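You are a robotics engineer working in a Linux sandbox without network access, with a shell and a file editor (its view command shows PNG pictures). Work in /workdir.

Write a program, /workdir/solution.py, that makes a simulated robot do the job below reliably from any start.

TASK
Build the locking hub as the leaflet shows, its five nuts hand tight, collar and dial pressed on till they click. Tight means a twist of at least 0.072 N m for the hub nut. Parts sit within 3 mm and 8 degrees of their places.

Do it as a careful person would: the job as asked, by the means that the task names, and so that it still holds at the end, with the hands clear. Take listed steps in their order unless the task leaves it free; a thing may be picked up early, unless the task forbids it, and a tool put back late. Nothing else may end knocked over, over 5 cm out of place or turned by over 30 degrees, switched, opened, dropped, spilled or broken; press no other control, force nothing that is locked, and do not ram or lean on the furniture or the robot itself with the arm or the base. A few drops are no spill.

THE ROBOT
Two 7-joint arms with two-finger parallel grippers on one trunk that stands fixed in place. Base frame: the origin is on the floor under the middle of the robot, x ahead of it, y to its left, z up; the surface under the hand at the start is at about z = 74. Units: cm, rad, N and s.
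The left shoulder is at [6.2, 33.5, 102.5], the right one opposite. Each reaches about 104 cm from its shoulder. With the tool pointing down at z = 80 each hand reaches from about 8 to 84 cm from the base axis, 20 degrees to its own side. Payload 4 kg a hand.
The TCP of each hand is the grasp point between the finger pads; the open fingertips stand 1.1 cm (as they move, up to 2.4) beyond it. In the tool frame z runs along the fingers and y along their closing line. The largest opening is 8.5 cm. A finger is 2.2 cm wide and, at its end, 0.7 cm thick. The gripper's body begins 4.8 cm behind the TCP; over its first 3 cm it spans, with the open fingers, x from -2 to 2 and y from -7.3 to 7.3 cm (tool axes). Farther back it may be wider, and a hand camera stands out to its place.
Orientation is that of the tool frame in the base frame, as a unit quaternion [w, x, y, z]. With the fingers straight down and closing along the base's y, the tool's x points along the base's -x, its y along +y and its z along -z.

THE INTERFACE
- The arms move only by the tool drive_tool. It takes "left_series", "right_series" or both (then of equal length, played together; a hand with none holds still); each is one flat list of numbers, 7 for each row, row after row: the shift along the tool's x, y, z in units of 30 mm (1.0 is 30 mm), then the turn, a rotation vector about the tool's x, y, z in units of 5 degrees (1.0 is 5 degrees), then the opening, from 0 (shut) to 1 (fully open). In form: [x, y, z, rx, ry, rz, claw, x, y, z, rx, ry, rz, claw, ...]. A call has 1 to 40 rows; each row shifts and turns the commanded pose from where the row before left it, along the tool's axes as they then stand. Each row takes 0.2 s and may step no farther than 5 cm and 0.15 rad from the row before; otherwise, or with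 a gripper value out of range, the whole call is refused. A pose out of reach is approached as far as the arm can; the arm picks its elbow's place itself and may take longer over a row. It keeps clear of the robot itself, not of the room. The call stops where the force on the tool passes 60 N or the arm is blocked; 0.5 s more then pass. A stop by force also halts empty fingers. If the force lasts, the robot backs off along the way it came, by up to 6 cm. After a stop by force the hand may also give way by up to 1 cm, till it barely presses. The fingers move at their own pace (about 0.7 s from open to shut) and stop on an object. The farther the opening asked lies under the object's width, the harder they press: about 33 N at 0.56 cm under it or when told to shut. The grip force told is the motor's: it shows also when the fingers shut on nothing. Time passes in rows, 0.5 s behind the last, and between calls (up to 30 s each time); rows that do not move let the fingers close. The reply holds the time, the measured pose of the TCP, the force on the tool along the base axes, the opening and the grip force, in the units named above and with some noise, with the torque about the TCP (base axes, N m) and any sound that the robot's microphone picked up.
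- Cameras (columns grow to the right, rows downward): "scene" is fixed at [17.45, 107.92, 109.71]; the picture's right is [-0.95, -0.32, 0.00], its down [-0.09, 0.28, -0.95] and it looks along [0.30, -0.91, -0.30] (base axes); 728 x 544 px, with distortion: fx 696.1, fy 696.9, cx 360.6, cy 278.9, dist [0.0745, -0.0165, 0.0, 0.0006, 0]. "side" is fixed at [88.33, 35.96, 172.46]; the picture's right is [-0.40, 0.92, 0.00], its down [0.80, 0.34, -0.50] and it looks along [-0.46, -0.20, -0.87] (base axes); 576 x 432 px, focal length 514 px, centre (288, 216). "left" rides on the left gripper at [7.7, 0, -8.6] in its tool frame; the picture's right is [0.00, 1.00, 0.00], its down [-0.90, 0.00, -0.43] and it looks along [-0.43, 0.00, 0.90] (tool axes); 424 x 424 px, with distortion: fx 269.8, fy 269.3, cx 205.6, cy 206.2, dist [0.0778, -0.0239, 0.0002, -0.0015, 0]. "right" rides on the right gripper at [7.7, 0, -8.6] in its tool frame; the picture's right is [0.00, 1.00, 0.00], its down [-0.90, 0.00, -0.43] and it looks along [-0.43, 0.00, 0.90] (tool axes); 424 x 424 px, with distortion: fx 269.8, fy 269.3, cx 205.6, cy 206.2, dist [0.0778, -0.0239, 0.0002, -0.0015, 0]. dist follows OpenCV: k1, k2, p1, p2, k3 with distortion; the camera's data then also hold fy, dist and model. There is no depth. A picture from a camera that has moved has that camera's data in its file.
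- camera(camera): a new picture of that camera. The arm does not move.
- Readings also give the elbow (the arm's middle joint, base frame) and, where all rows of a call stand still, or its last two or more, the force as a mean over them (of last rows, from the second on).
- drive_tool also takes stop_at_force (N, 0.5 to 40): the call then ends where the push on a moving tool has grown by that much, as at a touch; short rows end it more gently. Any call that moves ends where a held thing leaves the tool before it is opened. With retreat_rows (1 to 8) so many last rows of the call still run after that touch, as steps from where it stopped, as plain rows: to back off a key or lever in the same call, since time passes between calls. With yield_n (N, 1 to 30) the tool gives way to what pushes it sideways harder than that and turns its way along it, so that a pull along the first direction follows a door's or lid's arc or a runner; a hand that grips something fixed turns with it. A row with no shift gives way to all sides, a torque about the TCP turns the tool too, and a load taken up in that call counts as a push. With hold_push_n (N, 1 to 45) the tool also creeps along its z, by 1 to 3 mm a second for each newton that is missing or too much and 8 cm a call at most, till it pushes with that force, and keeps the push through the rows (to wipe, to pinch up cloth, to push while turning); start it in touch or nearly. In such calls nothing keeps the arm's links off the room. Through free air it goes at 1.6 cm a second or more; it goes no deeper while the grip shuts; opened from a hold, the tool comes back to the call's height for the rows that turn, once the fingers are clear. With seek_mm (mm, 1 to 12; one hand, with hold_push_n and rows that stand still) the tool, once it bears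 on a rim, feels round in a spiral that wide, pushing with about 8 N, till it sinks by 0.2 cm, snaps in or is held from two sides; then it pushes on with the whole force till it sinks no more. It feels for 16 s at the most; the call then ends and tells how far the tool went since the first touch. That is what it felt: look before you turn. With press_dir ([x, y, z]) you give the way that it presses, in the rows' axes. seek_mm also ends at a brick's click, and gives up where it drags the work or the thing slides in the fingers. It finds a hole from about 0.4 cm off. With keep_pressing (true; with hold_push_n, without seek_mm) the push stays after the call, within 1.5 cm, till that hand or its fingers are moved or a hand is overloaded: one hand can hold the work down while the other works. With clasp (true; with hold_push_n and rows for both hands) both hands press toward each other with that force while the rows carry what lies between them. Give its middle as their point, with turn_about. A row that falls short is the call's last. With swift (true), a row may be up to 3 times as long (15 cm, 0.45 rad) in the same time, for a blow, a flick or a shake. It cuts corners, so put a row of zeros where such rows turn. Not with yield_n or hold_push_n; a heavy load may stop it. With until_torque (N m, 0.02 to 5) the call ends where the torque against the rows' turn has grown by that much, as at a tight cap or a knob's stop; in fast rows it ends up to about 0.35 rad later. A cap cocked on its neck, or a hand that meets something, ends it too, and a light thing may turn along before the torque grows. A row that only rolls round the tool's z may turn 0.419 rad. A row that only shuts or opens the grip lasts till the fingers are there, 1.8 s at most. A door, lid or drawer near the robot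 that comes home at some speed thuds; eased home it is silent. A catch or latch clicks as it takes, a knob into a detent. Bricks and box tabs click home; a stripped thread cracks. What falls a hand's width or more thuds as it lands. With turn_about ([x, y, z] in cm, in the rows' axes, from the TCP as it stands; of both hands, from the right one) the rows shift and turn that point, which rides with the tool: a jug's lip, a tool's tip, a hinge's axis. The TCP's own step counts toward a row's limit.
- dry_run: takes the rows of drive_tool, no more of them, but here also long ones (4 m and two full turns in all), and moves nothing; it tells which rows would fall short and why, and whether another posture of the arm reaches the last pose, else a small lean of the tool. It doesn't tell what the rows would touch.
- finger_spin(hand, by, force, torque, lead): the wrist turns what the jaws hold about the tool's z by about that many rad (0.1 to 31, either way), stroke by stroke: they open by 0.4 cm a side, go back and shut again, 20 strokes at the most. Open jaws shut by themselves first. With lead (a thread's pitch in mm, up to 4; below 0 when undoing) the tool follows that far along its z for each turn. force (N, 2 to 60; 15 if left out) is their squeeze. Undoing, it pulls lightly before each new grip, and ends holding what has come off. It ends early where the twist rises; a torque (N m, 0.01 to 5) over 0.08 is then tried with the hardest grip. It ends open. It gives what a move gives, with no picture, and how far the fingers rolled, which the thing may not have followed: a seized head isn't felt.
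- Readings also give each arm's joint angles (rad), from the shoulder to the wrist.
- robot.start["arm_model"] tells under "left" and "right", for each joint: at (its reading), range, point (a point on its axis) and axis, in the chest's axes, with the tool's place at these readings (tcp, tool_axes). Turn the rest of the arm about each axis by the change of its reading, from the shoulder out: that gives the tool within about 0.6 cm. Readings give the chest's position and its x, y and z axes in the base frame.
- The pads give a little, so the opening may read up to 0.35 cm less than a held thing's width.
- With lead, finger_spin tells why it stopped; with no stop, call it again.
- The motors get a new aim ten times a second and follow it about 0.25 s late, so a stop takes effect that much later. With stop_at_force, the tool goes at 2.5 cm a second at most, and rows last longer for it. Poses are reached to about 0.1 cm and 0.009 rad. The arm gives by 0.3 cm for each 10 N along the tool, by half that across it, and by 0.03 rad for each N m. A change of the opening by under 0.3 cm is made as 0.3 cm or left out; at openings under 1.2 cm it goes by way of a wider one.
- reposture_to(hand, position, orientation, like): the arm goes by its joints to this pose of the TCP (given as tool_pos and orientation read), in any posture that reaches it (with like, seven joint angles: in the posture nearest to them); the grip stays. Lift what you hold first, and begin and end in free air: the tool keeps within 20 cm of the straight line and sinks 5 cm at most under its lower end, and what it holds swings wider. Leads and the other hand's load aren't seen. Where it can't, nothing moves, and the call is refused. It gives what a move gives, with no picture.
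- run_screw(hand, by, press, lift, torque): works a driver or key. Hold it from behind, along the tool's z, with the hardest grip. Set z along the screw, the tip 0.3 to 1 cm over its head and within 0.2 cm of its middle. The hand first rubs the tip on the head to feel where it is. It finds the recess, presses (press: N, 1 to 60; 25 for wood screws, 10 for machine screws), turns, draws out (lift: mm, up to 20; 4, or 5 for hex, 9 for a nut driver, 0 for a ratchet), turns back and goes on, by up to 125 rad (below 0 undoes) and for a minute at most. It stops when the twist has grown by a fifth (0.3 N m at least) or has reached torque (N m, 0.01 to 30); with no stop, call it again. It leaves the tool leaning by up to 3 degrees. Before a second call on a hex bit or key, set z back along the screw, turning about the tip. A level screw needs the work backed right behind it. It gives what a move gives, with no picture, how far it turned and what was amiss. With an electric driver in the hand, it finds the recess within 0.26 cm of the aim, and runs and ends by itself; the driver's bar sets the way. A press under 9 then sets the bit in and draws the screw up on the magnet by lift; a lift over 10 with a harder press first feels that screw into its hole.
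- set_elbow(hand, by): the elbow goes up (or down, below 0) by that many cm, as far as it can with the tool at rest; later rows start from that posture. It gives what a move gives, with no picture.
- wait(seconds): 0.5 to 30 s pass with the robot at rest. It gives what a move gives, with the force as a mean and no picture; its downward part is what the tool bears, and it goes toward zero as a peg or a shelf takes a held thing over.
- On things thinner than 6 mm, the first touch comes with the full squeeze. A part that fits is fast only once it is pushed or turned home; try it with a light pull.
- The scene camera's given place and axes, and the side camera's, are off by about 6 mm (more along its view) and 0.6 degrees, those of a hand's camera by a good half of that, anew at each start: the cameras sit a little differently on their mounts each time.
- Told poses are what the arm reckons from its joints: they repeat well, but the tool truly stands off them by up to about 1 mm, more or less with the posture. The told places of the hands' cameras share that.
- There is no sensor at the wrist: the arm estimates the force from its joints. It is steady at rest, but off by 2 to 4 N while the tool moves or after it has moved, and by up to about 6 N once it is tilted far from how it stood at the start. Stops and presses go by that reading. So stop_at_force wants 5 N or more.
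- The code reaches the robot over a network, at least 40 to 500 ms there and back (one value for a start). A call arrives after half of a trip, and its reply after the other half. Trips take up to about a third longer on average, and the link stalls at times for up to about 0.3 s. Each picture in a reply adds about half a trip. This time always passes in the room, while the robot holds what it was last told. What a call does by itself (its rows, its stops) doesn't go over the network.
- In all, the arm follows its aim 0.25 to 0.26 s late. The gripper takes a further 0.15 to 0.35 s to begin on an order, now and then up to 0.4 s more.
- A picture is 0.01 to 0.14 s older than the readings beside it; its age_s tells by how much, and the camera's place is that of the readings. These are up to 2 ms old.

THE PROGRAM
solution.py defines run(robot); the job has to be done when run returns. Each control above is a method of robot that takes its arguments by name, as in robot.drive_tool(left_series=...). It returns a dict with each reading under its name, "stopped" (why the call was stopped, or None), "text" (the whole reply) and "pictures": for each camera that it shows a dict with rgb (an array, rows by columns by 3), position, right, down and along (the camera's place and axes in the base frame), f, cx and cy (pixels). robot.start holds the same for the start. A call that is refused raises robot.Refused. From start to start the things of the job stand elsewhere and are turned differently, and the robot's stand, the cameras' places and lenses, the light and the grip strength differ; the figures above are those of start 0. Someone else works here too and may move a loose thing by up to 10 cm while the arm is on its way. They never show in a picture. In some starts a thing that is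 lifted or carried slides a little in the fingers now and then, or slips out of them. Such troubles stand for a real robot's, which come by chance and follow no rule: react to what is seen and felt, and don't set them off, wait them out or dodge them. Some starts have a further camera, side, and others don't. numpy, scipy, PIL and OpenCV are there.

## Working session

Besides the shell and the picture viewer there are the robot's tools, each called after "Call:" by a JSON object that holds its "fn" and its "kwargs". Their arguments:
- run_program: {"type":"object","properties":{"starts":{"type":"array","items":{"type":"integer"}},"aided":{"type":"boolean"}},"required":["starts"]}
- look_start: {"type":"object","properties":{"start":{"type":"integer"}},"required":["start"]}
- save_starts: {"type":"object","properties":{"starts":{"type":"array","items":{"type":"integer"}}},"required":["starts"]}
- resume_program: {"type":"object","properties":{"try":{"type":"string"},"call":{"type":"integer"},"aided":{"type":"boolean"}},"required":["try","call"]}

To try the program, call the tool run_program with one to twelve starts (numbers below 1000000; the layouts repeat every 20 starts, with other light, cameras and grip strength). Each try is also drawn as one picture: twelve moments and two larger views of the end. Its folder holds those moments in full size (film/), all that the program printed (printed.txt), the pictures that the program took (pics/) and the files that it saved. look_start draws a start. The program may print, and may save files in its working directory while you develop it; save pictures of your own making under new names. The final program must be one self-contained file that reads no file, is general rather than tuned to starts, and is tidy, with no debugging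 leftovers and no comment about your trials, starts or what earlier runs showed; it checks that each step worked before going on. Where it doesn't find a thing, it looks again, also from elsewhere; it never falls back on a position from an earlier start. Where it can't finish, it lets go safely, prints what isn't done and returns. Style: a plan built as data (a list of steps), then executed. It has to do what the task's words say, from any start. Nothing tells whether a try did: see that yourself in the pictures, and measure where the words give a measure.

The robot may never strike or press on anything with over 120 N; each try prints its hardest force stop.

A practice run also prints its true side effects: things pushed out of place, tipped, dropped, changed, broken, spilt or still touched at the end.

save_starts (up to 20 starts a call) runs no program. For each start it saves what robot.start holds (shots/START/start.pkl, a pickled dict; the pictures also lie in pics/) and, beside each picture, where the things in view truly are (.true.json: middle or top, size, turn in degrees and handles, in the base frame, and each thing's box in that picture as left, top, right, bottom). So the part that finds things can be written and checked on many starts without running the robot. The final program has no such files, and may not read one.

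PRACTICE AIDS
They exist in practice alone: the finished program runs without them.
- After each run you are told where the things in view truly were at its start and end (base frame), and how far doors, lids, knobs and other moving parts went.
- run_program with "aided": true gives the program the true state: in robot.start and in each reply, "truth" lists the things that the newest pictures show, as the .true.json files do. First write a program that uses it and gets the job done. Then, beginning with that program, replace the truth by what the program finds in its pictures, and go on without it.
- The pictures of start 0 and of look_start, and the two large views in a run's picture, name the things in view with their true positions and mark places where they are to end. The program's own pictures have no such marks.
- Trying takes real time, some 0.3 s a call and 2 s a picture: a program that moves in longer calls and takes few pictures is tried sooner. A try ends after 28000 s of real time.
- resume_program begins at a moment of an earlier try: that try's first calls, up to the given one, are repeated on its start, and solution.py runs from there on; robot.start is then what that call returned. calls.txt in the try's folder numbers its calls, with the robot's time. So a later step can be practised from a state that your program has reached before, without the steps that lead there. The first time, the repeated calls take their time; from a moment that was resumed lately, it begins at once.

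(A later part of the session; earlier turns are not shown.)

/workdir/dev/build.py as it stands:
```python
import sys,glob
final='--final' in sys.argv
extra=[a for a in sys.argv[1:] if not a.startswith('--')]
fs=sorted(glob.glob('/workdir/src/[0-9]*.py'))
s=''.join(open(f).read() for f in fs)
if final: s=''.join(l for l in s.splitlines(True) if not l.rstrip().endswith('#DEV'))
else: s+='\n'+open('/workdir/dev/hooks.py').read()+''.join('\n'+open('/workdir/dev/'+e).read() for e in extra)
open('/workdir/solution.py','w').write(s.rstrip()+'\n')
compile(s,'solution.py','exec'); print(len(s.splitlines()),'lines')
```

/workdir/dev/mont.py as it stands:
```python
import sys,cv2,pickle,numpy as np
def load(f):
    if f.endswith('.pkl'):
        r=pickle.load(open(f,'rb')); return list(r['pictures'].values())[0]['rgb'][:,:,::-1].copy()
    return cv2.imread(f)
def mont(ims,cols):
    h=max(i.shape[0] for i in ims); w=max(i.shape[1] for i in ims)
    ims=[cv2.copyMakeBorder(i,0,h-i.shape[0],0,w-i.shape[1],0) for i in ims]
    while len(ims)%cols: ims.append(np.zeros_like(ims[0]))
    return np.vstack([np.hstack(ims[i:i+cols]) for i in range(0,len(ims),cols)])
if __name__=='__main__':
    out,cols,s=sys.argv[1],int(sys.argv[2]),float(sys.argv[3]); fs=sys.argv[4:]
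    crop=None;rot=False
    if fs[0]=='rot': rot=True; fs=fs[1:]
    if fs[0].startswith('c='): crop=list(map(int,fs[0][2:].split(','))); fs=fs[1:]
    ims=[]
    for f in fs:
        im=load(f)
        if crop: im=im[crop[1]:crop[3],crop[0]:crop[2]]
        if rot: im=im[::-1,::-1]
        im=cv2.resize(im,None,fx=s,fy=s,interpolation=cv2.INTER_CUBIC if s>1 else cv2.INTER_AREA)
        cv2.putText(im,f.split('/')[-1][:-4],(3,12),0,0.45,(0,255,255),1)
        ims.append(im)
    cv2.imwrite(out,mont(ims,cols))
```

```bash
cd /workdir && cat src/50_job.py
```

```text
# ----------------------------------------------------------------------------- skills

class Job:
    def __init__(self, robot):
        self.bench, self.surveys, self.sounds = None, 0, []
        self.hands = [Hand(robot, name, self.sounds) for name in ("right", "left")]
        self.hand = self.hands[0]

    # ---- getting about

    def travel(self, hand, goal, hover=False):
        """Swings round the shoulder to a pose, as high as it takes to clear all that is known to be there;
        a load is carried no higher than that. With `hover` the hand does not come down at the end."""
        ends = np.array([hand.pose, goal])
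        away = ends[:, :2] - hand.shoulder[:2]
        change = goal - hand.pose
        count = math.ceil(max(length(change[:3]) / 3.0, (length(change[3:5]) + abs(change[5])) / 0.12, 1)) + 1
        way = np.linspace(*ends, count)
        way[:, :2] = hand.shoulder[:2] + polar(np.linspace(*np.hypot(*away.T), count),
                                               np.linspace(*np.arctan2(away[:, 1], away[:, 0]), count))
        if hand.part:
            way[:-1, 2] = ends[:, 2].min()
        if self.bench:
            tops = np.maximum(self.bench.heights(bool(hand.part)), TABLE + BODY.height) + 1.2
            outline = hand.outline()
            least = [pose[2] + (tops[tuple(cells(points).T)] - points[:, 2]).max()
                     for pose in way for points in [to_world(pose, outline)]]
            way[:, 2] = np.maximum(way[:, 2], maximum_filter1d(least, 3))
        if way[0, 2] > hand.pose[2] + 0.2:
            hand.move(way[0], step=1.5)
        hand.move(*way[1:], step=2.5 if hand.part else 4.0)
        if not hover and way[-1, 2] > goal[2] + 0.01 and hand.move(goal, touch=8):
            raise Trouble(f"the {hand.name} hand met something on its way down")

    def park(self, hand, far=False):
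        place = np.array([34.0, 68.0 * hand.side] if far else [46.0, 54.0 * hand.side])
        if hand.side * (hand.pose[1] - place[1]) < -1.0 or hand.pose[2] < 106.8:
            self.travel(hand, make_pose(place, 108.0, hand.easy_yaw(place, 1.6)))
            hand.straighten()

    def make_room(self, hand, place):
        """Parks the other hand, farther off if this one is to reach across."""
        self.hand, other = hand, self.hands[hand is self.hands[0]]
        self.park(other, far=other.side * place[1] > 15.0)

    # ---- looking

    def survey(self):
        """Pictures of the whole table; each survey takes them from somewhat different places."""
        shift = polar(4.0 * bool(self.surveys), 2.4 * self.surveys)
        self.surveys += 1
        pictures = []
        for hand in self.hands:
            self.park(hand)
        for hand in self.hands:
            self.make_room(hand, (0.0, 0.0))
            hand.opening = FULL_GAP
            for x, y, roll in ((50, 38 * hand.side, 0.0), (66, 34 * hand.side, 0.0), (45 - 11 * hand.side, 0, 2.3)):
                place = shift + (x, y)
                self.travel(hand, make_pose(place, 106.0, hand.easy_yaw(place, roll)))
                pictures.append(hand.look())
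        return pictures

    def calibrate(self, hand, hub):
        """Looks at the hub from all round: that tells both where it is and how the camera sits."""
        self.make_room(hand, hub)
        pictures, poses = [], []
        for roll, height, back in ((2.4, 26, 0), (2.4, 15.5, 0), (1.4, 16, 4), (0.4, 15.5, 0), (-0.7, 15.5, 0), (-0.7, 24, 0)):
            yaw = hand.easy_yaw(hub, roll)
            self.travel(hand, make_pose(hub[:2] - polar(back, yaw), TABLE + height, yaw))
            hand.mount[:] = 0.0
            pictures.append(hand.look())
            poses.append(fit(pictures[-1:], HUB, scan(pictures[-1], HUB, hub, 1.3, 0.12)[0], [1, 1, 1, 0, 0, 0.1])[0])
        terms = np.vstack([np.c_[np.eye(3)[:, :2], -picture.told_axes] for picture in pictures])
        solved = np.linalg.lstsq(terms, (np.array(poses)[:, :3] - [0, 0, TABLE]).ravel(), rcond=None)[0]
        hand.mount[:3] = solved[2:]
        start = make_pose(solved[:2], TABLE, np.median(np.array(poses)[:, 5]))
        hand.hub, share = fit(pictures, HUB, start, [1, 1, 0, 0, 0, 0.1], [0.4] * 3 + [0.007] * 3)
        dbg("hub", hand.name, hand.hub, hand.mount, share)  #DEV
        if share < 0.5:
            raise Trouble(f"the {hand.name} camera's views of the hub do not agree")

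    def inspect(self, hand, thing, span):
        """Measures an upright thing from close by. Returns how it lies against where it was thought to be."""
        before = thing.pose
        if not lean_of(before):
            pose, share = locate(thing.part, [hand.look().behind(self.bench.hub.solids, hand.hub)], before, span)
            dbg("seen", thing.part.name, pose, pose[:2] - before[:2], share)  #DEV
            if share < 0.42:
                self.bench.doubts.append(before[:2])
                raise Trouble(f"the {thing.part.name} is not where it was seen")
            thing.pose = make_pose(pose[:2], before[2], pose[5])
            return compose(thing.pose, invert(before))
        return np.zeros(6)

    def see_held(self, hand):
        """Measures how the part lies in the fingers, also if it has slid in them."""
        part, picture = hand.part, hand.look()
        spread = [0.2, 0.1, 0.05, 0.005, 0.04, 0.1 * bool(part.period)]
        held, share = fit([picture.within(hand.pose)], part.solids, hand.held, spread)
        if share < 0.45:
            slides = itertools.product((0.0, -0.3, 0.3, -0.6, 0.6), (0.0, -0.3, -0.6), (0.0, -0.15, 0.15))
            held, share = max((fit([picture.within(hand.pose)], part.solids, hand.held + [x, 0, z, 0, lean, 0], spread)
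                               for x, z, lean in slides), key=lambda each: each[1] - 0.1 * length(each[0] - hand.held))
        dbg("held", held, share, hand.gap)  #DEV
        if share < 0.35:
            raise Trouble(f"the {part.name} is not seen between the fingers")
        hand.held = held
        if abs(held[0] - part.grip[0]) > (0.25 if part is NUT else 0.5) or lean_of(held) > 0.15:
            raise Trouble(f"the {part.name} has slid in the fingers")
        return picture.without(part.solids, compose(hand.pose, held))

    def see_seated(self, hand, step, slack):
        """Looks down on the hub, from a second side if need be, to see the part within `slack` of its seat."""
        part, hub = step.part, self.bench.hub
        hand.opening = FULL_GAP
        place = compose(hand.hub, step.site)[:2]
        for roll in (1.3, 0.0):
            self.travel(hand, make_pose(place, TABLE + 16.5, hand.easy_yaw(place, roll)))
            picture = hand.look()
            base, _ = fit([picture], hub.solids, hand.hub, [0.1, 0.1, 0.03, 0, 0, 0.005], reaches=(2.5, 1.5, 1.5))
            seat = compose(base, raised(step.site, part.heights[2]))
            pose, share = locate(part, [picture.behind(hub.solids, base)], seat, 0.0, (0.03, 0.03, 0.3, 0.02, 0.02))
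            dbg("seated", part.name, pose - seat, share)  #DEV
            if share > (0.28 if part is GEAR else 0.45) and pose[2] < seat[2] + slack:
                return
        raise Trouble(f"the {part.name} is not seen on its seat")

    def look_round(self, place, span):
        """Close pictures of a place from four sides; also tells which hand took them."""
        hand = min(self.hands, key=lambda hand: abs(length(place[:2] - hand.shoulder[:2]) - 44))
        self.make_room(hand, place)
        hand.opening, pictures = FULL_GAP, []
        for roll in np.array([2.1, 0.7, -0.7, -2.1]) + 0.2 * math.sin(self.surveys):
            yaw = hand.easy_yaw(place, roll)
            pose = make_pose(place[:2] - polar(0.3 * span, yaw), place[2] + 7.0 + 0.8 * span, yaw)
            if hand.reaches(pose):
                self.travel(hand, pose, hover=True)
                pictures.append(hand.look())
        return hand, pictures

    def examine(self, step, place, span):
        """Looks for the step's part within `span` of a place, however it lies, and notes it if it is there."""
        part, bench = step.part, self.bench
        hand, pictures = self.look_round(place, span)
        things = [Thing(bench.hub.solids, hand.hub), *bench.others]
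        pose, share = search_lost(part, pictures, things, place, span, [compose(hand.hub, raised(step.site, part.heights[2]))])
        note_search(step, hand, pictures, things, place, span, pose, share)  #DEV
        if share > 0.3 and span > 8:
            self.examine(step, part.middle(pose), 2.0)
        elif share > 0.4:
            bench.others.append(Thing(part.solids, pose, part, trust=1.5))

    def hunt(self, step, known):
        """Examines the new and the unexplained patches, then the things that a part may have fallen on."""
        bench = self.bench
        new = [thing for thing in bench.others if thing.part is step.part and not thing.post
               and all(length(thing.pose[:2] - old.pose[:2]) > 0.7 or old.trust > 1 for old in known)]
        bench.others = [thing for thing in bench.others if thing not in new]
        places = [(thing.pose[:3], 2.5) for thing in new]
        places += [(with_z(patch.mean(0), TABLE), min(np.ptp(patch, axis=0).max() / 2, 4.0) + 2.5) for patch in bench.strays[:5]]
        places += [(bench.hub.pose[:3] + [0, 0, 5.0], 13.0)]
        places += [(thing.pose[:3], 11.0 if thing is bench.rack else 6.0) for thing in bench.others
                   if thing is bench.rack or thing.part in (BODY, COVER, RING, GEAR, DIAL)]
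        for place, span in places:
            if bench.lacks(step.part):
                self.examine(step, place, span)

    # ---- handling

    def reach_for(self, things):
        """Brings the open fingers round one of these things; tells for which grasp."""
        grasp = best_grasp(self.bench, things, self.hands, -1.5 if things and things[0].trust <= 1 else 0.1)
        hand, thing = grasp.hand, grasp.thing
        self.make_room(hand, thing.pose)
        hand.opening = grasp.opening
        self.travel(hand, grasp.approach(4.0), hover=True)
        self.inspect(hand, thing, 1.0)
        grasp = best_grasp(self.bench, [thing], [hand], 0.15)
        dbg("grasp", hand.name, grasp.pose, grasp.cost, grasp.held is None, grasp.width)  #DEV
        hand.opening = grasp.opening
        self.travel(hand, grasp.approach(2.0))
        hand.move(grasp.approach(0.4), touch=8)
        grasp.pose = compose(self.inspect(hand, thing, 0.16), grasp.pose)
        hand.move(grasp.pose, step=0.4, touch=8)
        if hand.pose[2] > grasp.pose[2] + 0.25:
            raise Trouble(f"the fingers met something beside the {thing.part.name}")
        return grasp

    def pick(self, part):
        """Takes up a part of this kind; tells whether the grasp is a proper one."""
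        grasp = self.reach_for(self.bench.loose(part))
        hand, proper = grasp.hand, grasp.held is not None
        hand.grip(0.0)
        hand.part, hand.width, hand.held = part, hand.gap, compose(invert(hand.pose), grasp.thing.pose)
        self.bench.take(grasp.thing)
        if not part.width - 0.45 < hand.gap < grasp.width + 0.35:
            hand.width = math.inf
            raise Trouble(f"the fingers shut to {hand.gap:.1f} cm, which does not fit the {part.name}")
        hand.move(raised(hand.pose, 1.5), step=0.5)
        if proper:
            hand.held = np.r_[hand.held[0], grasp.held[1], hand.held[2], grasp.held[3:]]
            self.see_held(hand)
        return proper

    def let_go(self, hand):
        """Opens the fingers a little and draws them straight up."""
        part, hand.part = hand.part, None
        hand.grip(max(hand.gap, part.width) + 0.7)
        hand.move(raised(hand.pose, part.height + 1.0))

    def set_down(self, hand):
        """Tells where."""
        pose = self.bench.landing(hand)
        place = hand.part.middle(compose(pose, hand.held))
        dbg("landing", pose, compose(pose, hand.held))  #DEV
        self.travel(hand, raised(pose, 1.5))
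        hand.move(raised(pose, -0.8), step=0.2, touch=7)
        self.let_go(hand)
        return place

    def fetch(self, step):
        """Ends with the part in a proper grasp; on the way it is moved to more room or stood up if need be."""
        for _ in range(5):
            if self.pick(step.part):
                return self.hand
            lacking = self.bench.lacks(step.part)
            self.examine(step, self.set_down(self.hand), 1.5 + step.part.radius)
            if self.bench.lacks(step.part) == lacking:
                raise Trouble(f"the {step.part.name} is not where it was set down")
        raise Trouble(f"the {step.part.name} does not come to stand upright")

    def offer(self, hand, step, nudge=(0.0, 0.0)):
        """Holds the part just over its mate, in line with it. Returns the hand's pose that would seat it."""
        part = step.part
        entry, _, seat = part.heights
        site = step.site_near(hand.easy_yaw(hand.hub, 1.3) + hand.held[5] - hand.hub[5] + 0.6 * (part is NUT))

        def hand_pose(hub, height):
            held = hand.held * [1, 1, 1, 0, 0, 1] if part is NUT else hand.held
            return compose(compose(hub, site + [*nudge, height, 0, 0, 0]), invert(held))

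        self.make_room(hand, hand.hub)
        self.travel(hand, hand_pose(hand.hub, STUD_TOP + 2.0))
        self.see_held(hand)
        hand.move(hand_pose(hand.hub, entry + 1.2), touch=8)
        picture = self.see_held(hand)
        hub, share = fit([picture], self.bench.hub.solids, hand.hub, [0.1, 0.1, 0.1, 0, 0, 0.005], reaches=(2.5, 1.5, 1.5))
        dbg("hub now", hub - hand.hub, share)  #DEV
        hand.move(hand_pose(hub, entry + 0.6), step=0.3, touch=8)
        hand.move(hand_pose(hub, entry + 0.2), step=0.2, touch=8)
        dbg("miss", hand.pose - hand_pose(hub, entry + 0.2))  #DEV
        return hand_pose(hub, seat)

    def lower(self, hand, target):
        """Slides the part down over its mate, and feels for the way where it catches."""
        hand.move(target, step=0.2, touch=10)
        for _ in range(3):
            dbg("lowered", hand.pose - target)  #DEV
            if hand.pose[2] < target[2] + 0.3:
                return
            hand.stand(3, hold_push_n=8, seek_mm=3)
            hand.move(raised(hand.pose, target[2] - hand.pose[2]), step=0.2, touch=10)
        raise Trouble(f"the {hand.part.name} does not slide down")

    def press_home(self, hand, step):
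        """Presses on the part with both fingertips, harder and harder, till it clicks."""
        gap, height = step.part.pressed
        site = step.site_near(hand.easy_yaw(hand.hub, 1.3) - hand.hub[5])
        on_top = compose(hand.hub, raised(site, step.part.heights[2] + height + fingertip(gap)))
        self.make_room(hand, hand.hub)
        hand.opening = gap
        self.travel(hand, raised(on_top, 4.5))
        for force, pace in ((25, 0.2), (40, 0.2), (40, 0.5)):
            if "snap" in self.sounds:
                break
            hand.move(raised(on_top, 1.2), touch=8)
            hand.move(raised(on_top, 0.5), step=0.3, touch=8)
            hand.move(raised(on_top, -4.0), step=pace, touch=force)
            dbg("press", force, hand.pose - on_top, self.sounds[-1])  #DEV
            hand.move(raised(hand.pose, 1.8), step=0.5)
        hand.move(raised(hand.pose, 1.5))
        if "snap" not in self.sounds:
            raise Trouble("no click was heard")

    def start_nut(self, hand, step):
        """Turns the nut on the stud's tip, without letting go, till it holds against a light pull."""
        entry, _, seat = NUT.heights
        for nudge in [(0.0, 0.0)] * 2 + list(polar(0.12, 2 * FIFTH * np.arange(5))):
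            seated = self.offer(hand, step, nudge)
            hand.move(raised(seated, entry - seat - 1.2), step=0.08, touch=6)
            height = hand.pose[2] - seated[2]
            dbg("touch", hand.pose - seated)  #DEV
            if 0.4 < height < 1.2:
                nut = compose(raised(seated, height - 0.08), hand.held * [1, 1, 0, 0, 0, 0])
                hand.move(compose(spun(nut, -1.2), hand.held * [-1, -1, 0, 0, 0, 0]))
                hand.move(raised(hand.pose, 1.5), step=0.1, touch=7)
                dbg("pulled", hand.pose - nut)  #DEV
                if hand.pose[2] < nut[2] + 0.35:
                    hand.part = None
                    return
        raise Trouble("the nut does not take the thread")

    def tighten(self, hand):
        """Screws the nut down till a fresh grip, at the full twist, no longer turns it."""
        seated = TABLE + NUT.heights[2] + NUT.grip[3] + fingertip(NUT.width)
        for _ in range(7):
            tight = hand.spin(20, NUT_TORQUE) and float(hand.reply["fingers rolled"]) < 0.5
            dbg("spin", hand.pose - [0, 0, seated, 0, 0, 0], hand.reply["fingers rolled"], hand.reply["stopped"])  #DEV
            if tight or hand.pose[2] < seated - 0.3 or hand.gap < 1.0:
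                break
        hand.move(raised(hand.pose, 2.5))
        if not tight:
            raise Trouble("the nut did not come tight")

    def free_hands(self):
        for hand in self.hands:
            try:
                if hand.part and abs(hand.gap - hand.width) < 0.4:
                    self.set_down(hand)
            finally:
                if hand.part:
                    self.let_go(hand)
            if hand.pose[2] < TABLE + 17:
                hand.move(raised(hand.pose, TABLE + 18 - hand.pose[2]), step=2.0)

    def recover(self, step):
        """Frees the hands, looks the table over afresh and hunts for the step's part if it has gone astray."""
        self.free_hands()
        if step.part:
            known = self.bench.others
            self.bench.update(self.survey())
            dbg("strays", *[(patch.mean(0).round(1), len(patch)) for patch in self.bench.strays])  #DEV
            self.hunt(step, known)


# ----------------------------------------------------------------------------- steps

def find_things(job, step):
    pictures = job.survey()
    hub = search_hub(pictures)
    if hub is None:
        raise Trouble("the hub is not in sight")
    job.bench = Bench(hub)
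    for hand in job.hands[::-1]:
        job.calibrate(hand, hub)
    job.bench.hub.pose = np.mean([hand.hub for hand in job.hands], 0)
    job.bench.update(pictures)
    dbg("things", *[(t.part.name[-6:] if t.part else "-", t.pose[[0, 1, 5]].round(1), round(float(t.trust), 2)) for t in job.bench.others])  #DEV
    dbg("strays", *[(patch.mean(0).round(1), len(patch)) for patch in job.bench.strays])  #DEV


def slide_on(job, step):
    """Slides a part over the shaft or the studs, sees that it has settled, and presses it home if it clicks on."""
    _, release, seat = step.part.heights
    there = job.bench.on_mate(step)
    if there:
        job.bench.take(there)
    else:
        hand = job.fetch(step)
        job.lower(hand, raised(job.offer(hand, step), release - seat))
        job.let_go(hand)
        job.see_seated(hand, step, 0.45)
    if step.part.pressed:
        job.press_home(job.hand, step)
    job.bench.build(step)


def screw_on(job, step):
    there = job.bench.on_mate(step)
    if there:
        job.reach_for([there])
        job.bench.take(there)
    else:
        job.start_nut(job.fetch(step), step)
    job.tighten(job.hand)
    job.see_seated(job.hand, step, 0.35)
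    job.bench.build(step)


@dataclass(frozen=True, eq=False)
class Step:
    title: str
    action: object
    part: Part = None
    site: np.ndarray = None     # in the hub's frame

    def site_near(self, yaw):
        """The site, turned as near to this yaw as the studs or the dial's bar allow."""
        period = math.pi if self.part is DIAL else FIFTH
        return spun(self.site, period * round((yaw - self.site[5]) / period))


ON_SHAFT, ON_STUD = make_pose((0.0, 0.0), 0.0), [make_pose(stud, 0.0) for stud in STUDS]
PLAN = [
    Step("find the hub and the parts", find_things),
    Step("thrust washer onto the shaft", slide_on, WASHER, ON_SHAFT),
    Step("drive gear onto the shaft", slide_on, GEAR, ON_SHAFT),
    Step("clutch ring onto the gear", slide_on, RING, ON_SHAFT),
    Step("retaining collar onto the shaft, till it clicks", slide_on, COLLAR, ON_SHAFT),
    Step("hub body over the studs", slide_on, BODY, ON_SHAFT),
    Step("hub cover over the studs", slide_on, COVER, ON_SHAFT),
    *[Step(f"spacer onto stud {k + 1}", slide_on, SPACER, ON_STUD[k]) for k in range(5)],
    *[Step(f"nut onto stud {k + 1}, hand tight", screw_on, NUT, ON_STUD[k]) for k in (0, 2, 4, 1, 3)],
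    Step("dial into the cover, till it clicks", slide_on, DIAL, spun(ON_SHAFT, math.pi / 2)),
]


def carry_out(job, step, refused):
    job.sounds.clear()
    for attempt in range(ATTEMPTS):
        try:
            if attempt:
                job.recover(step)
            stamp(job, step)  #DEV
            step.action(job, step)
            return True
        except (Trouble, refused) as trouble:
            print(f"{step.title}: {trouble}")
            stamp(job, step, trouble)  #DEV
    return False


def run(robot):
    job = Job(robot)
    left = list(PLAN)
    left = resume(job, left)  #DEV
    while left and carry_out(job, left[0], robot.Refused):
        left.pop(0)
    try:
        job.free_hands()
        for hand in job.hands:
            job.park(hand)
    except (Trouble, robot.Refused) as trouble:
        print(f"clear the hands: {trouble}")
    print("Not done: " + "; ".join(step.title for step in left) if left else "The hub is built.")
```

```bash
cd /workdir && python dev/build.py x2.py && cat dev/load.py dev/tr.py dev/v.py
```

```text
1520 lines
import glob,pickle,os
for _f in sorted(glob.glob('/workdir/src/[0-9]*.py')):
    exec(compile(open(_f).read(),_f,'exec'))
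np.set_printoptions(suppress=True,linewidth=170,precision=3)
def dbg(*a): print(*[np.round(x,3) if isinstance(x,(np.ndarray,float)) else x for x in a])
def getpic(f,mount=None):
    r=pickle.load(open(f,'rb')); h,sh=list(r['pictures'].items())[0]
    if 'pose' in r:
        p=Picture(sh,r['pose'][:3],r['gap'],r['mount'] if mount is None else mount); p.hand=r['pose']; return p
    m=np.zeros(6) if mount is None else mount
    if 'reading' in r: return Picture(sh,r['reading'][h+'_tool_pos'],r['reading'][h+'_finger_gap'],m)
    R=np.stack([sh['right'],sh['down'],sh['along']],1)@CAMERA_AXES.T
    return Picture(sh,np.array(sh['position'])-R@CAMERA_PLACE,8.5,m)
def draw(pic,items,s=3,crop=None):
    im=cv2.resize(pic.rgb[:,:,::-1].astype(np.uint8),None,fx=s,fy=s,interpolation=cv2.INTER_CUBIC)
    allp=[]
    for (solids,pose),c in zip(items,[(0,0,255),(255,255,0),(255,0,255)]*20):
        _,px,_=pic.edges(solids,pose); allp.append(px)
        for u in (px+.5)*s-.5: im[int(round(u[1])),int(round(u[0]))]=c
        if s>3:
            for u in (px+.5)*s-.5: cv2.circle(im,(int(round(u[0])),int(round(u[1]))),1,c,-1)
    if crop=='mask':
        m=cv2.resize(pic.clear,None,fx=s,fy=s,interpolation=cv2.INTER_NEAREST); im[m==0]//=2; im[m==0,0]+=80
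    elif crop:
        a=allp[0]; c=((a.min(0)+a.max(0))/2*s).astype(int) if len(a) else np.array([212,212])*s
        im=cv2.getRectSubPix(im,(crop,crop),(float(c[0]),float(c[1])))
    return im
from mont import mont
import sys,re
def short(l):
    l=re.sub(r'\s+',' ',l.strip()).replace('[ ','[').replace(' ]',']')
    l=l.replace("the force on the tool changed by as much as was asked; the commanded pose now lies on the row's line, as far along as the tool got",'touch').replace("; the commanded pose is now the measured one",'').replace("(1 is at the shoulder)",'').replace("out of reach, approached as far as the arm can",'OOR')
    if '-q' not in sys.argv: l=re.sub(r' q \[[^\]]*\]','',l)
    return l[:260]
if __name__=='__main__':
    L=open(f'/workdir/runs/{sys.argv[1]}/motion.txt').read().splitlines(); n=int(sys.argv[2]); which=[int(a) for a in sys.argv[3:] if a.isdigit()]
    T=[k for k,l in enumerate(L) if 'TROUBLE' in l]
    for j,k in enumerate(T):
        if which and j not in which: continue
        print('-----',sys.argv[1],j)
        for l in [l for l in L[:k+1] if ' pic ' not in l and '] ? ' not in l][-n-1:]: print(short(l))
import sys
from load import *
P={p.name:p for p in STOCK}
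d='/workdir/runs/'+sys.argv[1]; ims=[]; s=float(sys.argv[2]); crop=int(sys.argv[3]); cols=int(sys.argv[4])
for k in sys.argv[5:]:
    if ':' in k: dd,k=k.split(':'); d='/workdir/runs/'+dd
    f=f'{d}/p{int(k):03d}.pkl'; r=pickle.load(open(f,'rb')); p=getpic(f); items=[]
    if r.get('part') and r['held'] is not None:
        part=P[r['part']]; pose,sh=fit([p],part.solids,compose(r['pose'],r['held']),[.2,.2,.05,.03,.03,.1*bool(part.period)]); items=[(part.solids,pose)]
    im=draw(p,items,int(s) if s>=1 else 1)
    if crop:
        c=p.project(to_world(r['pose'],[0,0,-3.5]) if not items else pose[:3])*s
        im=cv2.getRectSubPix(im,(crop,crop),(float(c[0]),float(c[1])))
    if s<1: im=cv2.resize(im,None,fx=s,fy=s,interpolation=cv2.INTER_AREA)
    cv2.putText(im,k,(3,14),0,0.5,(0,255,255),1); ims.append(im)
cv2.imwrite('a.png',mont(ims,cols))
```

Call:
{"fn": "run_program", "kwargs": {"starts": [81,82,83], "aided": true}}

```text
start 81: the program ran to its end; ended at 669 s after 317 calls; force stops 0; side effects: none; picture: runs/018_start81/film.png
truly, at the start (base frame, cm): thrust washer middle [57.8, -17.0, 77.2], turned -94.0 degrees; drive gear middle [27.5, 23.0, 75.2], turned -72.0 degrees; clutch ring middle [38.8, 28.3, 74.7], turned 21.0 degrees; hub body middle [55.9, 25.9, 75.7], turned 109.0 degrees; hub cover middle [42.8, 50.3, 74.6], turned 135.0 degrees; stud spacer middle [52.5, -7.2, 77.2], turned -94.0 degrees; stud spacer middle [52.1, -12.2, 77.2], turned -94.0 degrees; stud spacer middle [51.8, -17.2, 77.2], turned -94.0 degrees; stud spacer middle [58.7, -6.5, 77.2], turned -94.0 degrees; stud spacer middle [58.4, -10.8, 77.2], turned -94.0 degrees; retaining collar middle [33.5, 38.3, 74.4], turned 12.0 degrees; hub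 nut middle [57.6, 5.3, 74.6], turned -32.0 degrees; hub nut middle [49.1, 1.3, 74.6], turned -38.0 degrees; hub nut middle [37.6, -6.0, 74.6], turned 163.0 degrees; hub nut middle [30.4, 5.7, 74.6], turned 41.0 degrees; hub nut middle [44.3, -2.6, 74.6], turned 28.0 degrees
truly, at the end (base frame, cm): thrust washer middle [57.8, -17.0, 77.2], turned -94.0 degrees; drive gear middle [27.5, 23.0, 75.2], turned -72.0 degrees; clutch ring middle [38.8, 28.3, 74.7], turned 21.0 degrees; hub body middle [47.5, 11.0, 80.9], turned 54.0 degrees; hub cover middle [47.5, 11.0, 83.2], turned 126.0 degrees; stud spacer middle [52.5, -7.2, 77.2], turned -94.0 degrees; stud spacer middle [52.1, -12.2, 77.2], turned -94.0 degrees; stud spacer middle [58.7, -6.5, 77.2], turned -94.0 degrees; stud spacer middle [64.6, 40.9, 74.2], turned -58.0 degrees; retaining collar middle [33.5, 38.3, 74.4], turned 12.0 degrees; hub nut middle [51.1, 14.0, 84.4], turned -114.0 degrees; hub nut middle [29.4, -9.5, 74.7], turned -147.0 degrees; hub nut middle [43.3, -1.8, 74.7], turned -149.0 degrees; hub nut middle [35.8, 10.6, 74.6], turned 39.0 degrees; hub nut middle [51.0, 7.1, 84.4], turned 24.0 degrees; hub dial middle [48.0, 9.6, 85.3], turned -55.0 degrees
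late True
spacer onto stud 3 the stud spacer is not where it was seen
nut onto stud 3, hand tight the hub nut is not where it was seen
makeshift

start 82: the program ran to its end; ended at 779 s after 339 calls; force stops 0; side effects: none; picture: runs/018_start82/film.png
truly, at the start (base frame, cm): thrust washer middle [54.4, -15.8, 77.2], turned -105.0 degrees; drive gear middle [27.9, 34.5, 75.2], turned -53.0 degrees; clutch ring middle [50.6, 32.0, 74.7], turned 109.0 degrees; hub body middle [27.9, 17.9, 75.7], turned 71.0 degrees; hub cover middle [47.3, 45.2, 74.6], turned 154.0 degrees; stud spacer middle [51.1, -5.2, 77.2], turned -105.0 degrees; stud spacer middle [49.8, -10.0, 77.2], turned -105.0 degrees; stud spacer middle [48.5, -14.8, 77.2], turned -105.0 degrees; stud spacer middle [57.4, -5.7, 77.2], turned -105.0 degrees; stud spacer middle [56.2, -9.9, 77.2], turned -105.0 degrees; retaining collar middle [35.3, 43.8, 74.4], turned -32.0 degrees; hub nut middle [31.3, -10.0, 74.6], turned -153.0 degrees; hub nut middle [43.6, -30.7, 74.6], turned 170.0 degrees; hub nut middle [24.9, 7.3, 74.6], turned 102.0 degrees; hub nut middle [27.6, -11.4, 74.6], turned 149.0 degrees; hub nut middle [46.0, -25.7, 74.6], turned 147.0 degrees
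truly, at the end (base frame, cm): thrust washer middle [54.4, -15.8, 77.2], turned -105.0 degrees; drive gear middle [27.9, 34.5, 75.2], turned -53.0 degrees; clutch ring middle [50.6, 32.0, 74.7], turned 109.0 degrees; hub body middle [42.5, 11.0, 80.9], turned 54.0 degrees; hub cover middle [42.5, 11.1, 83.2], turned 126.0 degrees; stud spacer middle [42.3, 10.7, 83.1], turned -42.0 degrees; stud spacer middle [44.7, 11.7, 84.0], turned -107.0 degrees; stud spacer middle [48.5, -14.8, 77.2], turned -105.0 degrees; stud spacer middle [57.4, -5.7, 77.2], turned -105.0 degrees; stud spacer middle [53.6, 6.7, 74.2], turned -20.0 degrees; retaining collar middle [35.3, 43.8, 74.4], turned -32.0 degrees; hub nut middle [38.9, 8.4, 85.6], turned -141.0 degrees; hub nut middle [37.6, 6.3, 76.9], turned -45.0 degrees; hub nut middle [40.2, 11.2, 84.4], turned 155.0 degrees; hub nut middle [40.3, 9.4, 84.5], turned -158.0 degrees; hub nut middle [53.6, -27.8, 74.6], turned 143.0 degrees
late True
nut onto stud 5, hand tight the hub nut is not where it was seen

start 83: the program ran to its end; ended at 541 s after 239 calls; force stops 0; side effects: lh clutch is still touched; picture: runs/018_start83/film.png
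truly, at the start (base frame, cm): thrust washer middle [55.2, -33.1, 77.2], turned -104.0 degrees; drive gear middle [38.8, -19.0, 75.2], turned 94.0 degrees; clutch ring middle [29.1, -4.8, 74.7], turned 96.0 degrees; hub body middle [53.0, 11.4, 75.7], turned -72.0 degrees; hub cover middle [51.1, 30.9, 74.6], turned -163.0 degrees; stud spacer middle [51.7, -22.5, 77.2], turned -104.0 degrees; stud spacer middle [50.5, -27.3, 77.2], turned -104.0 degrees; stud spacer middle [49.2, -32.1, 77.2], turned -104.0 degrees; stud spacer middle [58.0, -22.8, 77.2], turned -104.0 degrees; stud spacer middle [56.9, -27.1, 77.2], turned -104.0 degrees; retaining collar middle [34.5, 27.2, 74.4], turned -68.0 degrees; hub nut middle [34.3, 8.6, 74.6], turned 111.0 degrees; hub nut middle [29.0, 14.7, 74.6], turned 119.0 degrees; hub nut middle [32.2, -27.1, 74.6], turned 178.0 degrees; hub nut middle [41.0, 9.7, 74.6], turned 174.0 degrees; hub nut middle [56.9, -2.0, 74.6], turned -134.0 degrees
truly, at the end (base frame, cm): 
late False
```

```bash
cd /workdir && ls runs/018_start81 | head -20; for s in 81 82 83; do echo == $s; grep -E "dropped|strays|things|seated|grasp|TROUBLE" runs/018_start$s/motion.txt | cut -c1-260; done; tail -30 runs/018_start83/motion.txt | cut -c1-250
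```

```text
calls.txt
film
film.png
motion.txt
p000.pkl
p001.pkl
p002.pkl
p003.pkl
p004.pkl
p005.pkl
p006.pkl
p007.pkl
p008.pkl
p009.pkl
p010.pkl
p011.pkl
p012.pkl
p013.pkl
p014.pkl
p015.pkl
== 81
# [17] things ('-', ([66.7, 8.1, -0.1]), 1.0) ('-', ([ 55.3, -12.5,  4.6]), 1.0) ('washer', ([ 57.8, -17. ,  4.6]), 0.98) ('spacer', ([52. , -7.2, 4.6]), 0.82) ('spacer', ([ 51.6, -12.1,  4.6]), 0.79) ('spacer', ([ 51.8, -17.2,  4.6]), 0.93) ('spacer', ([58.8,
# [17] strays (([ 24. , -27.6], dtype=float32), 12)
# [18] grasp left [59.959 27.274 78.021 -0.     0.     1.897] 0.0 False 2.18
# [23] seated hub body [ 0.012 -0.031 -0.014  0.013  0.005  0.003] 0.739
# [24] grasp left [39.16  49.692 76.511 -0.     0.     1.72 ] 0.0 False 3.45
# [29] seated hub cover [-0.011 -0.032  0.013 -0.009  0.002 -0.008] 0.649
# [30] grasp right [ 58.513 -10.809  79.294  -0.      0.     -2.357] 0.0 False 1.68
# [36] dropped stud spacer [ 6.142 -3.609] -> [17.08  29.851  0.2  ] 0
# [41] grasp right [ 51.881 -17.058  79.294  -0.      0.     -2.557] 0.0 False 1.68
# [47] dropped stud spacer [1.401 3.688] -> [-0.82  -1.849  6.   ] 90
# [52] grasp right [59.32  -6.133 79.294 -0.     0.    -2.357] 0.0 False 1.68
# [54] grasp right [44.333 -2.537 76.803 -0.     0.    -1.032] 0.0 False 1.3
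# [60] dropped hub nut [ 3.549 -3.81 ] -> [ 3.48  -3.949 10.4  ] 0
# [65] grasp left [30.344  5.77  76.803 -0.     0.     1.118] 0.0 False 1.3
# [67] grasp right [37.666 -5.942 76.802 -0.     0.    -0.75 ] 0.0 False 1.3
# [73] dropped hub nut [-0.896 -7.615] -> [ -4.22  -12.849   0.7  ] 98
# [78] grasp left [57.552  5.41  76.803 -0.     0.     3.077] 0.0 False 1.3
# [84] dropped hub nut [1.896 3.907] -> [ 3.58   2.951 10.4  ] 180
# [89] grasp left [49.112  0.776 76.643 -0.     0.     1.698] 1.678 True 1.6
# [94] dropped hub nut [-3.126 -5.041] -> [-18.12  -20.549   0.7  ] 98
# [99] grasp right [ 43.915 -25.365  77.6    -0.      0.     -2.736] 0.0 False 0.9
== 82
# [17] things ('-', ([65.3, 7. , -0.1]), 1.0) ('-', ([ 53. , -11.1,  4.5]), 1.0) ('washer', ([ 54.3, -15.9,  4.5]), 0.94) ('spacer', ([51. , -5.3, 4.5]), 0.94) ('spacer', ([ 49.7, -10.2,  4.5]), 0.94) ('spacer', ([ 48.4, -14.9,  4.5]), 0.93) ('spacer', ([57.6,
# [17] strays (([ 18.6, -17.2], dtype=float32), 20)
# [18] grasp left [23.793 16.492 78.025 -0.     0.     1.886] 0.0 False 2.18
# [23] seated hub body [-0.03  -0.015  0.001  0.009 -0.009  0.   ] 0.787
# [24] grasp left [44.081 43.556 76.516 -0.     0.     2.071] 0.0 False 3.45
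# [29] seated hub cover [ 0.     0.015  0.016 -0.004  0.    -0.001] 0.694
# [30] grasp right [56.275 -9.948 79.295 -0.     0.    -1.149] 0.0 False 1.68
# [36] dropped stud spacer [ 8.74  -7.134] -> [11.052 -4.32   0.2  ] 0
# [41] grasp right [ 49.86  -10.091  79.298  -0.      0.     -1.349] 0.0 False 1.68
# [47] dropped stud spacer [2.425 0.566] -> [ 2.152  0.68  10.   ] 0
# [52] grasp right [51.148 -5.19  79.295 -0.     0.    -1.349] 0.0 False 1.68
# [58] dropped stud spacer [-1.819 -0.933] -> [-0.248 -0.32   9.1  ] 180
# [63] grasp left [24.886  7.325 76.802 -0.     0.     0.261] 0.0 False 1.3
# [69] dropped hub nut [-3.438 -2.139] -> [-2.348  0.18  10.4  ] 180
# [74] grasp right [ 43.639 -30.729  76.804  -0.      0.     -1.793] 0.0 False 1.3
# [80] dropped hub nut [-3.706 -4.91 ] -> [-4.948 -4.72   2.9  ] 92
# [86] grasp right [ 27.643 -11.46   76.803  -0.      0.     -0.036] 0.0 False 1.3
# [92] dropped hub nut [-2.496 -0.978] -> [-2.248 -1.62  10.5  ] 98
# [97] grasp right [ 31.309 -10.021  76.803  -0.      0.     -0.654] 0.0 False 1.3
# [103] dropped hub nut [-3.571 -2.668] -> [-3.648 -2.62  11.6  ] 0
# [108] grasp right [ 33.471 -26.956  77.611  -0.      0.     -1.917] 0.0 False 0.9
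== 83
# [17] things ('-', ([66.4, -4.4, 0.1]), 1.0) ('-', ([ 53.5, -28. ,  4.5]), 1.0) ('washer', ([ 55.1, -32.9,  4.5]), 1.0) ('spacer', ([ 51.6, -22.3,  4.5]), 0.97) ('spacer', ([ 50.3, -27.2,  4.5]), 0.96) ('spacer', ([ 49.1, -32. ,  4.5]), 1.0) ('spacer', ([ 57.
# [17] strays
# [18] grasp right [ 55.419 -32.526  78.845  -0.      0.     -2.132] 0.0 False 5.2
# [24] dropped thrust washer [  3.526 -10.364] -> [  3.538 -10.338   0.7  ] 11
# [29] grasp right [ 38.522 -18.463  77.465  -0.      0.     -1.2  ] 0.0 False 3.9
# [35] dropped drive gear [-0.655 -0.321] -> [-1.062 -2.438  7.9  ] 90
# [40] grasp right [28.522 -4.487 76.055 -0.     0.    -0.6  ] 0.0 False 6.4
# [46] dropped clutch ring [-8.003 -0.173] -> [-35.762   1.862 -56.9  ] 90
# [51] grasp left [34.476 27.279 76.475 -0.     0.     1.4  ] 0.0 False 3.8
# [57] dropped retaining collar [0.066 0.901] -> [-4.962  4.462  3.9  ] 57
# [62] grasp right [ 39.724 -44.661  77.602  -0.      0.     -3.61 ] 0.0 False 0.9
# [69] grasp left [57.091  9.971 77.983 -0.     0.     1.253] 0.0 False 2.18
# [76] grasp left [47.449 30.958 76.504 -0.     0.     1.546] 0.0 False 3.45
c215 t487.9 r pose [ 46.07  -54.    108.28   -0.002   0.003  -2.014] err [ 0.07   0.     0.28  -0.002  0.003  0.003] gap 8.51 F [2.1, -0.1, 0.1] 0.1 q [-0.264, 0.342, 0.326, 1.333, -0.103, 1.485, 1.709] {} | 
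c216 t491.3 l pose [47.46  30.91  81.56  -0.001  0.01   1.545] err [ 0.063 -0.034  0.056 -0.001  0.01   0.001] gap 4.79 F [0.3, 1.5, 1.6] 0.1 q [0.195, 0.581, 0.211, 1.93, -0.19, 0.658, 1.73] {} | 
c217   pic 76
# [76] seen hub cover [51.102 30.868 74.006  0.     0.    -0.025] [0.052 0.021] 0.744
# [76] grasp left [47.449 30.958 76.504 -0.     0.     1.546] 0.0 False 3.45
c218 t493.6 l pose [47.51  30.94  80.75  -0.     0.     1.545] err [ 0.061 -0.018 -0.009  0.     0.    -0.001] gap 4.79 F [0.2, 0.9, 1.8] 0.1 q [0.206, 0.595, 0.225, 1.943, -0.216, 0.627, 1.752] {} | 
c219 t495.0 l pose [47.42  30.99  79.5   -0.     0.     1.545] err [-0.029  0.032 -0.004  0.     0.    -0.001] gap 4.79 F [1.2, 1.9, 1.2] 0.0 q [0.195, 0.62, 0.213, 1.955, -0.222, 0.588, 1.761] {'stop_at_force': 8} | 
c220 t496.6 l pose [47.48  30.9   77.92  -0.     0.     1.545] err [ 0.031 -0.058  0.016  0.     0.    -0.001] gap 4.79 F [-0.3, 0.2, 0.5] 0.1 q [0.185, 0.654, 0.197, 1.962, -0.23, 0.548, 1.765] {'stop_at_force': 8} | 
c221   pic 77
# [77] seen hub cover [51.122 30.837 73.998  0.     0.    -0.013] [ 0.02  -0.031] 0.669
c222 t499.2 l pose [47.48  30.9   76.57   0.003 -0.008  1.565] err [ 0.013  0.015  0.066  0.003 -0.008  0.008] gap 4.79 F [0.7, 1.5, 2.7] 0.0 q [0.183, 0.681, 0.188, 1.976, -0.244, 0.497, 1.756] {'stop_at_force': 8} | 
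c223 t501.3 l pose [47.45  30.88  76.49  -0.    -0.003  1.565] err [-0.017 -0.005 -0.014 -0.    -0.003  0.008] gap 3.43 F [1.3, 1.2, 0.2] 49.5 q [0.178, 0.684, 0.185, 1.972, -0.244, 0.503, 1.758] {} | 
c224 t502.9 l pose [47.48  30.89  78.08  -0.    -0.003  1.564] err [ 0.03   0.01   0.09  -0.     0.    -0.001] gap 3.43 F [0.4, -0.1, -4.5] 49.7 q [0.185, 0.649, 0.195, 1.965, -0.229, 0.545, 1.745] {} | 
c225   pic 78
# [78] held [ 0.108 -3.714 -2.555 -0.001  0.003 -1.589] 0.486 3.43
c226 t505.7 l pose [47.44  30.91  81.15  -0.    -0.003  1.565] err [-0.04   0.02  -0.019  0.    -0.     0.001] gap 3.43 F [0.1, 1.4, -1.7] 49.7 q [0.199, 0.583, 0.215, 1.946, -0.201, 0.628, 1.719] {} | 
c227 t511.9 l pose [44.24  -1.19  89.62  -0.     0.     1.124] err [-0.119  0.007 -0.018 -0.003  0.001 -0.001] gap 3.43 F [0.9, 2.3, -1.1] 49.6 q [0.82, 0.618, 0.152, 1.499, -0.101, 1.033, 1.375] {} | 
c228 t513.4 l pose [44.19  -1.2   89.65  -0.     0.     1.124] err [-0.169 -0.003  0.012 -0.003  0.001 -0.001] gap 5.02 F [1.2, 2.8, 0.2] 0.0 q [0.82, 0.616, 0.152, 1.501, -0.103, 1.033, 1.375] {} | 
c229 t515.6 l pose [44.28  -1.18  95.68  -0.     0.     1.124] err [ 0.09  0.02  0.03 -0.    0.   -0.  ] gap 5.02 F [0.3, 2.3, -1.8] 0.0 q [0.815, 0.552, 0.147, 1.401, -0.082, 1.194, 1.36] {} | 
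c230 t517.1 l pose [44.27  -1.19  95.64  -0.     0.     1.124] err [ 0.08  0.01 -0.01 -0.    0.    0.  ] gap 5.02 F [0.2, 2.4, -1.3] 0.1 q [0.815, 0.553, 0.147, 1.401, -0.084, 1.194, 1.36] {} | 
c231 t522.6 l pose [ 46.12   53.93  108.02    0.001  -0.003   2.01 ] err [ 0.12  -0.07   0.02   0.001 -0.003 -0.007] gap 5.02 F [0.0, -0.3, -0.6] 0.0 q [-0.131, 0.353, 0.527, 1.351, -0.176, 1.48, 1.778] {} | 
c232 t528.0 r pose [43.94  -2.93  96.27  -0.006  0.001 -0.253] err [ 0.255  0.059 -0.13  -0.006  0.001 -0.001] gap 8.51 F [0.4, 1.4, 0.0] 0.0 q [0.522, 0.501, -0.23, 1.485, 0.122, 1.173, 2.115] {} | 
c233   pic 79
c234 t532.0 r pose [47.8   -0.12  96.36   0.001  0.001 -1.657] err [ 0.022 -0.045 -0.04   0.001  0.001 -0.005] gap 8.51 F [0.8, -1.1, 1.1] 0.0 q [0.726, 0.59, 0.108, 1.311, -0.066, 1.244, 0.873] {} | 
c235   pic 80
c236 t536.1 r pose [51.36  -3.64  96.36   0.006 -0.002 -3.052] err [ 0.014 -0.027 -0.04   0.006 -0.002  0.   ] gap 8.51 F [0.4, -0.5, 0.5] 0.1 q [0.815, 0.627, 0.443, 1.288, -0.271, 1.281, -0.281] {} | 
c237   pic 81
c238 t540.1 r pose [48.5   -7.71  96.48  -0.001 -0.002 -4.451] err [ 0.034  0.02   0.08  -0.001 -0.002  0.001] gap 8.51 F [0.3, 0.4, -0.7] 0.0 q [1.016, 0.588, 0.803, 1.473, -0.431, 1.262, -1.477] {} | 
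c239   pic 82
# [82] search hub cover [47.462 -3.962 79.   ] 13.0 found [47.462 -3.962 74.6  ] tilt 0 0.0 true None
```

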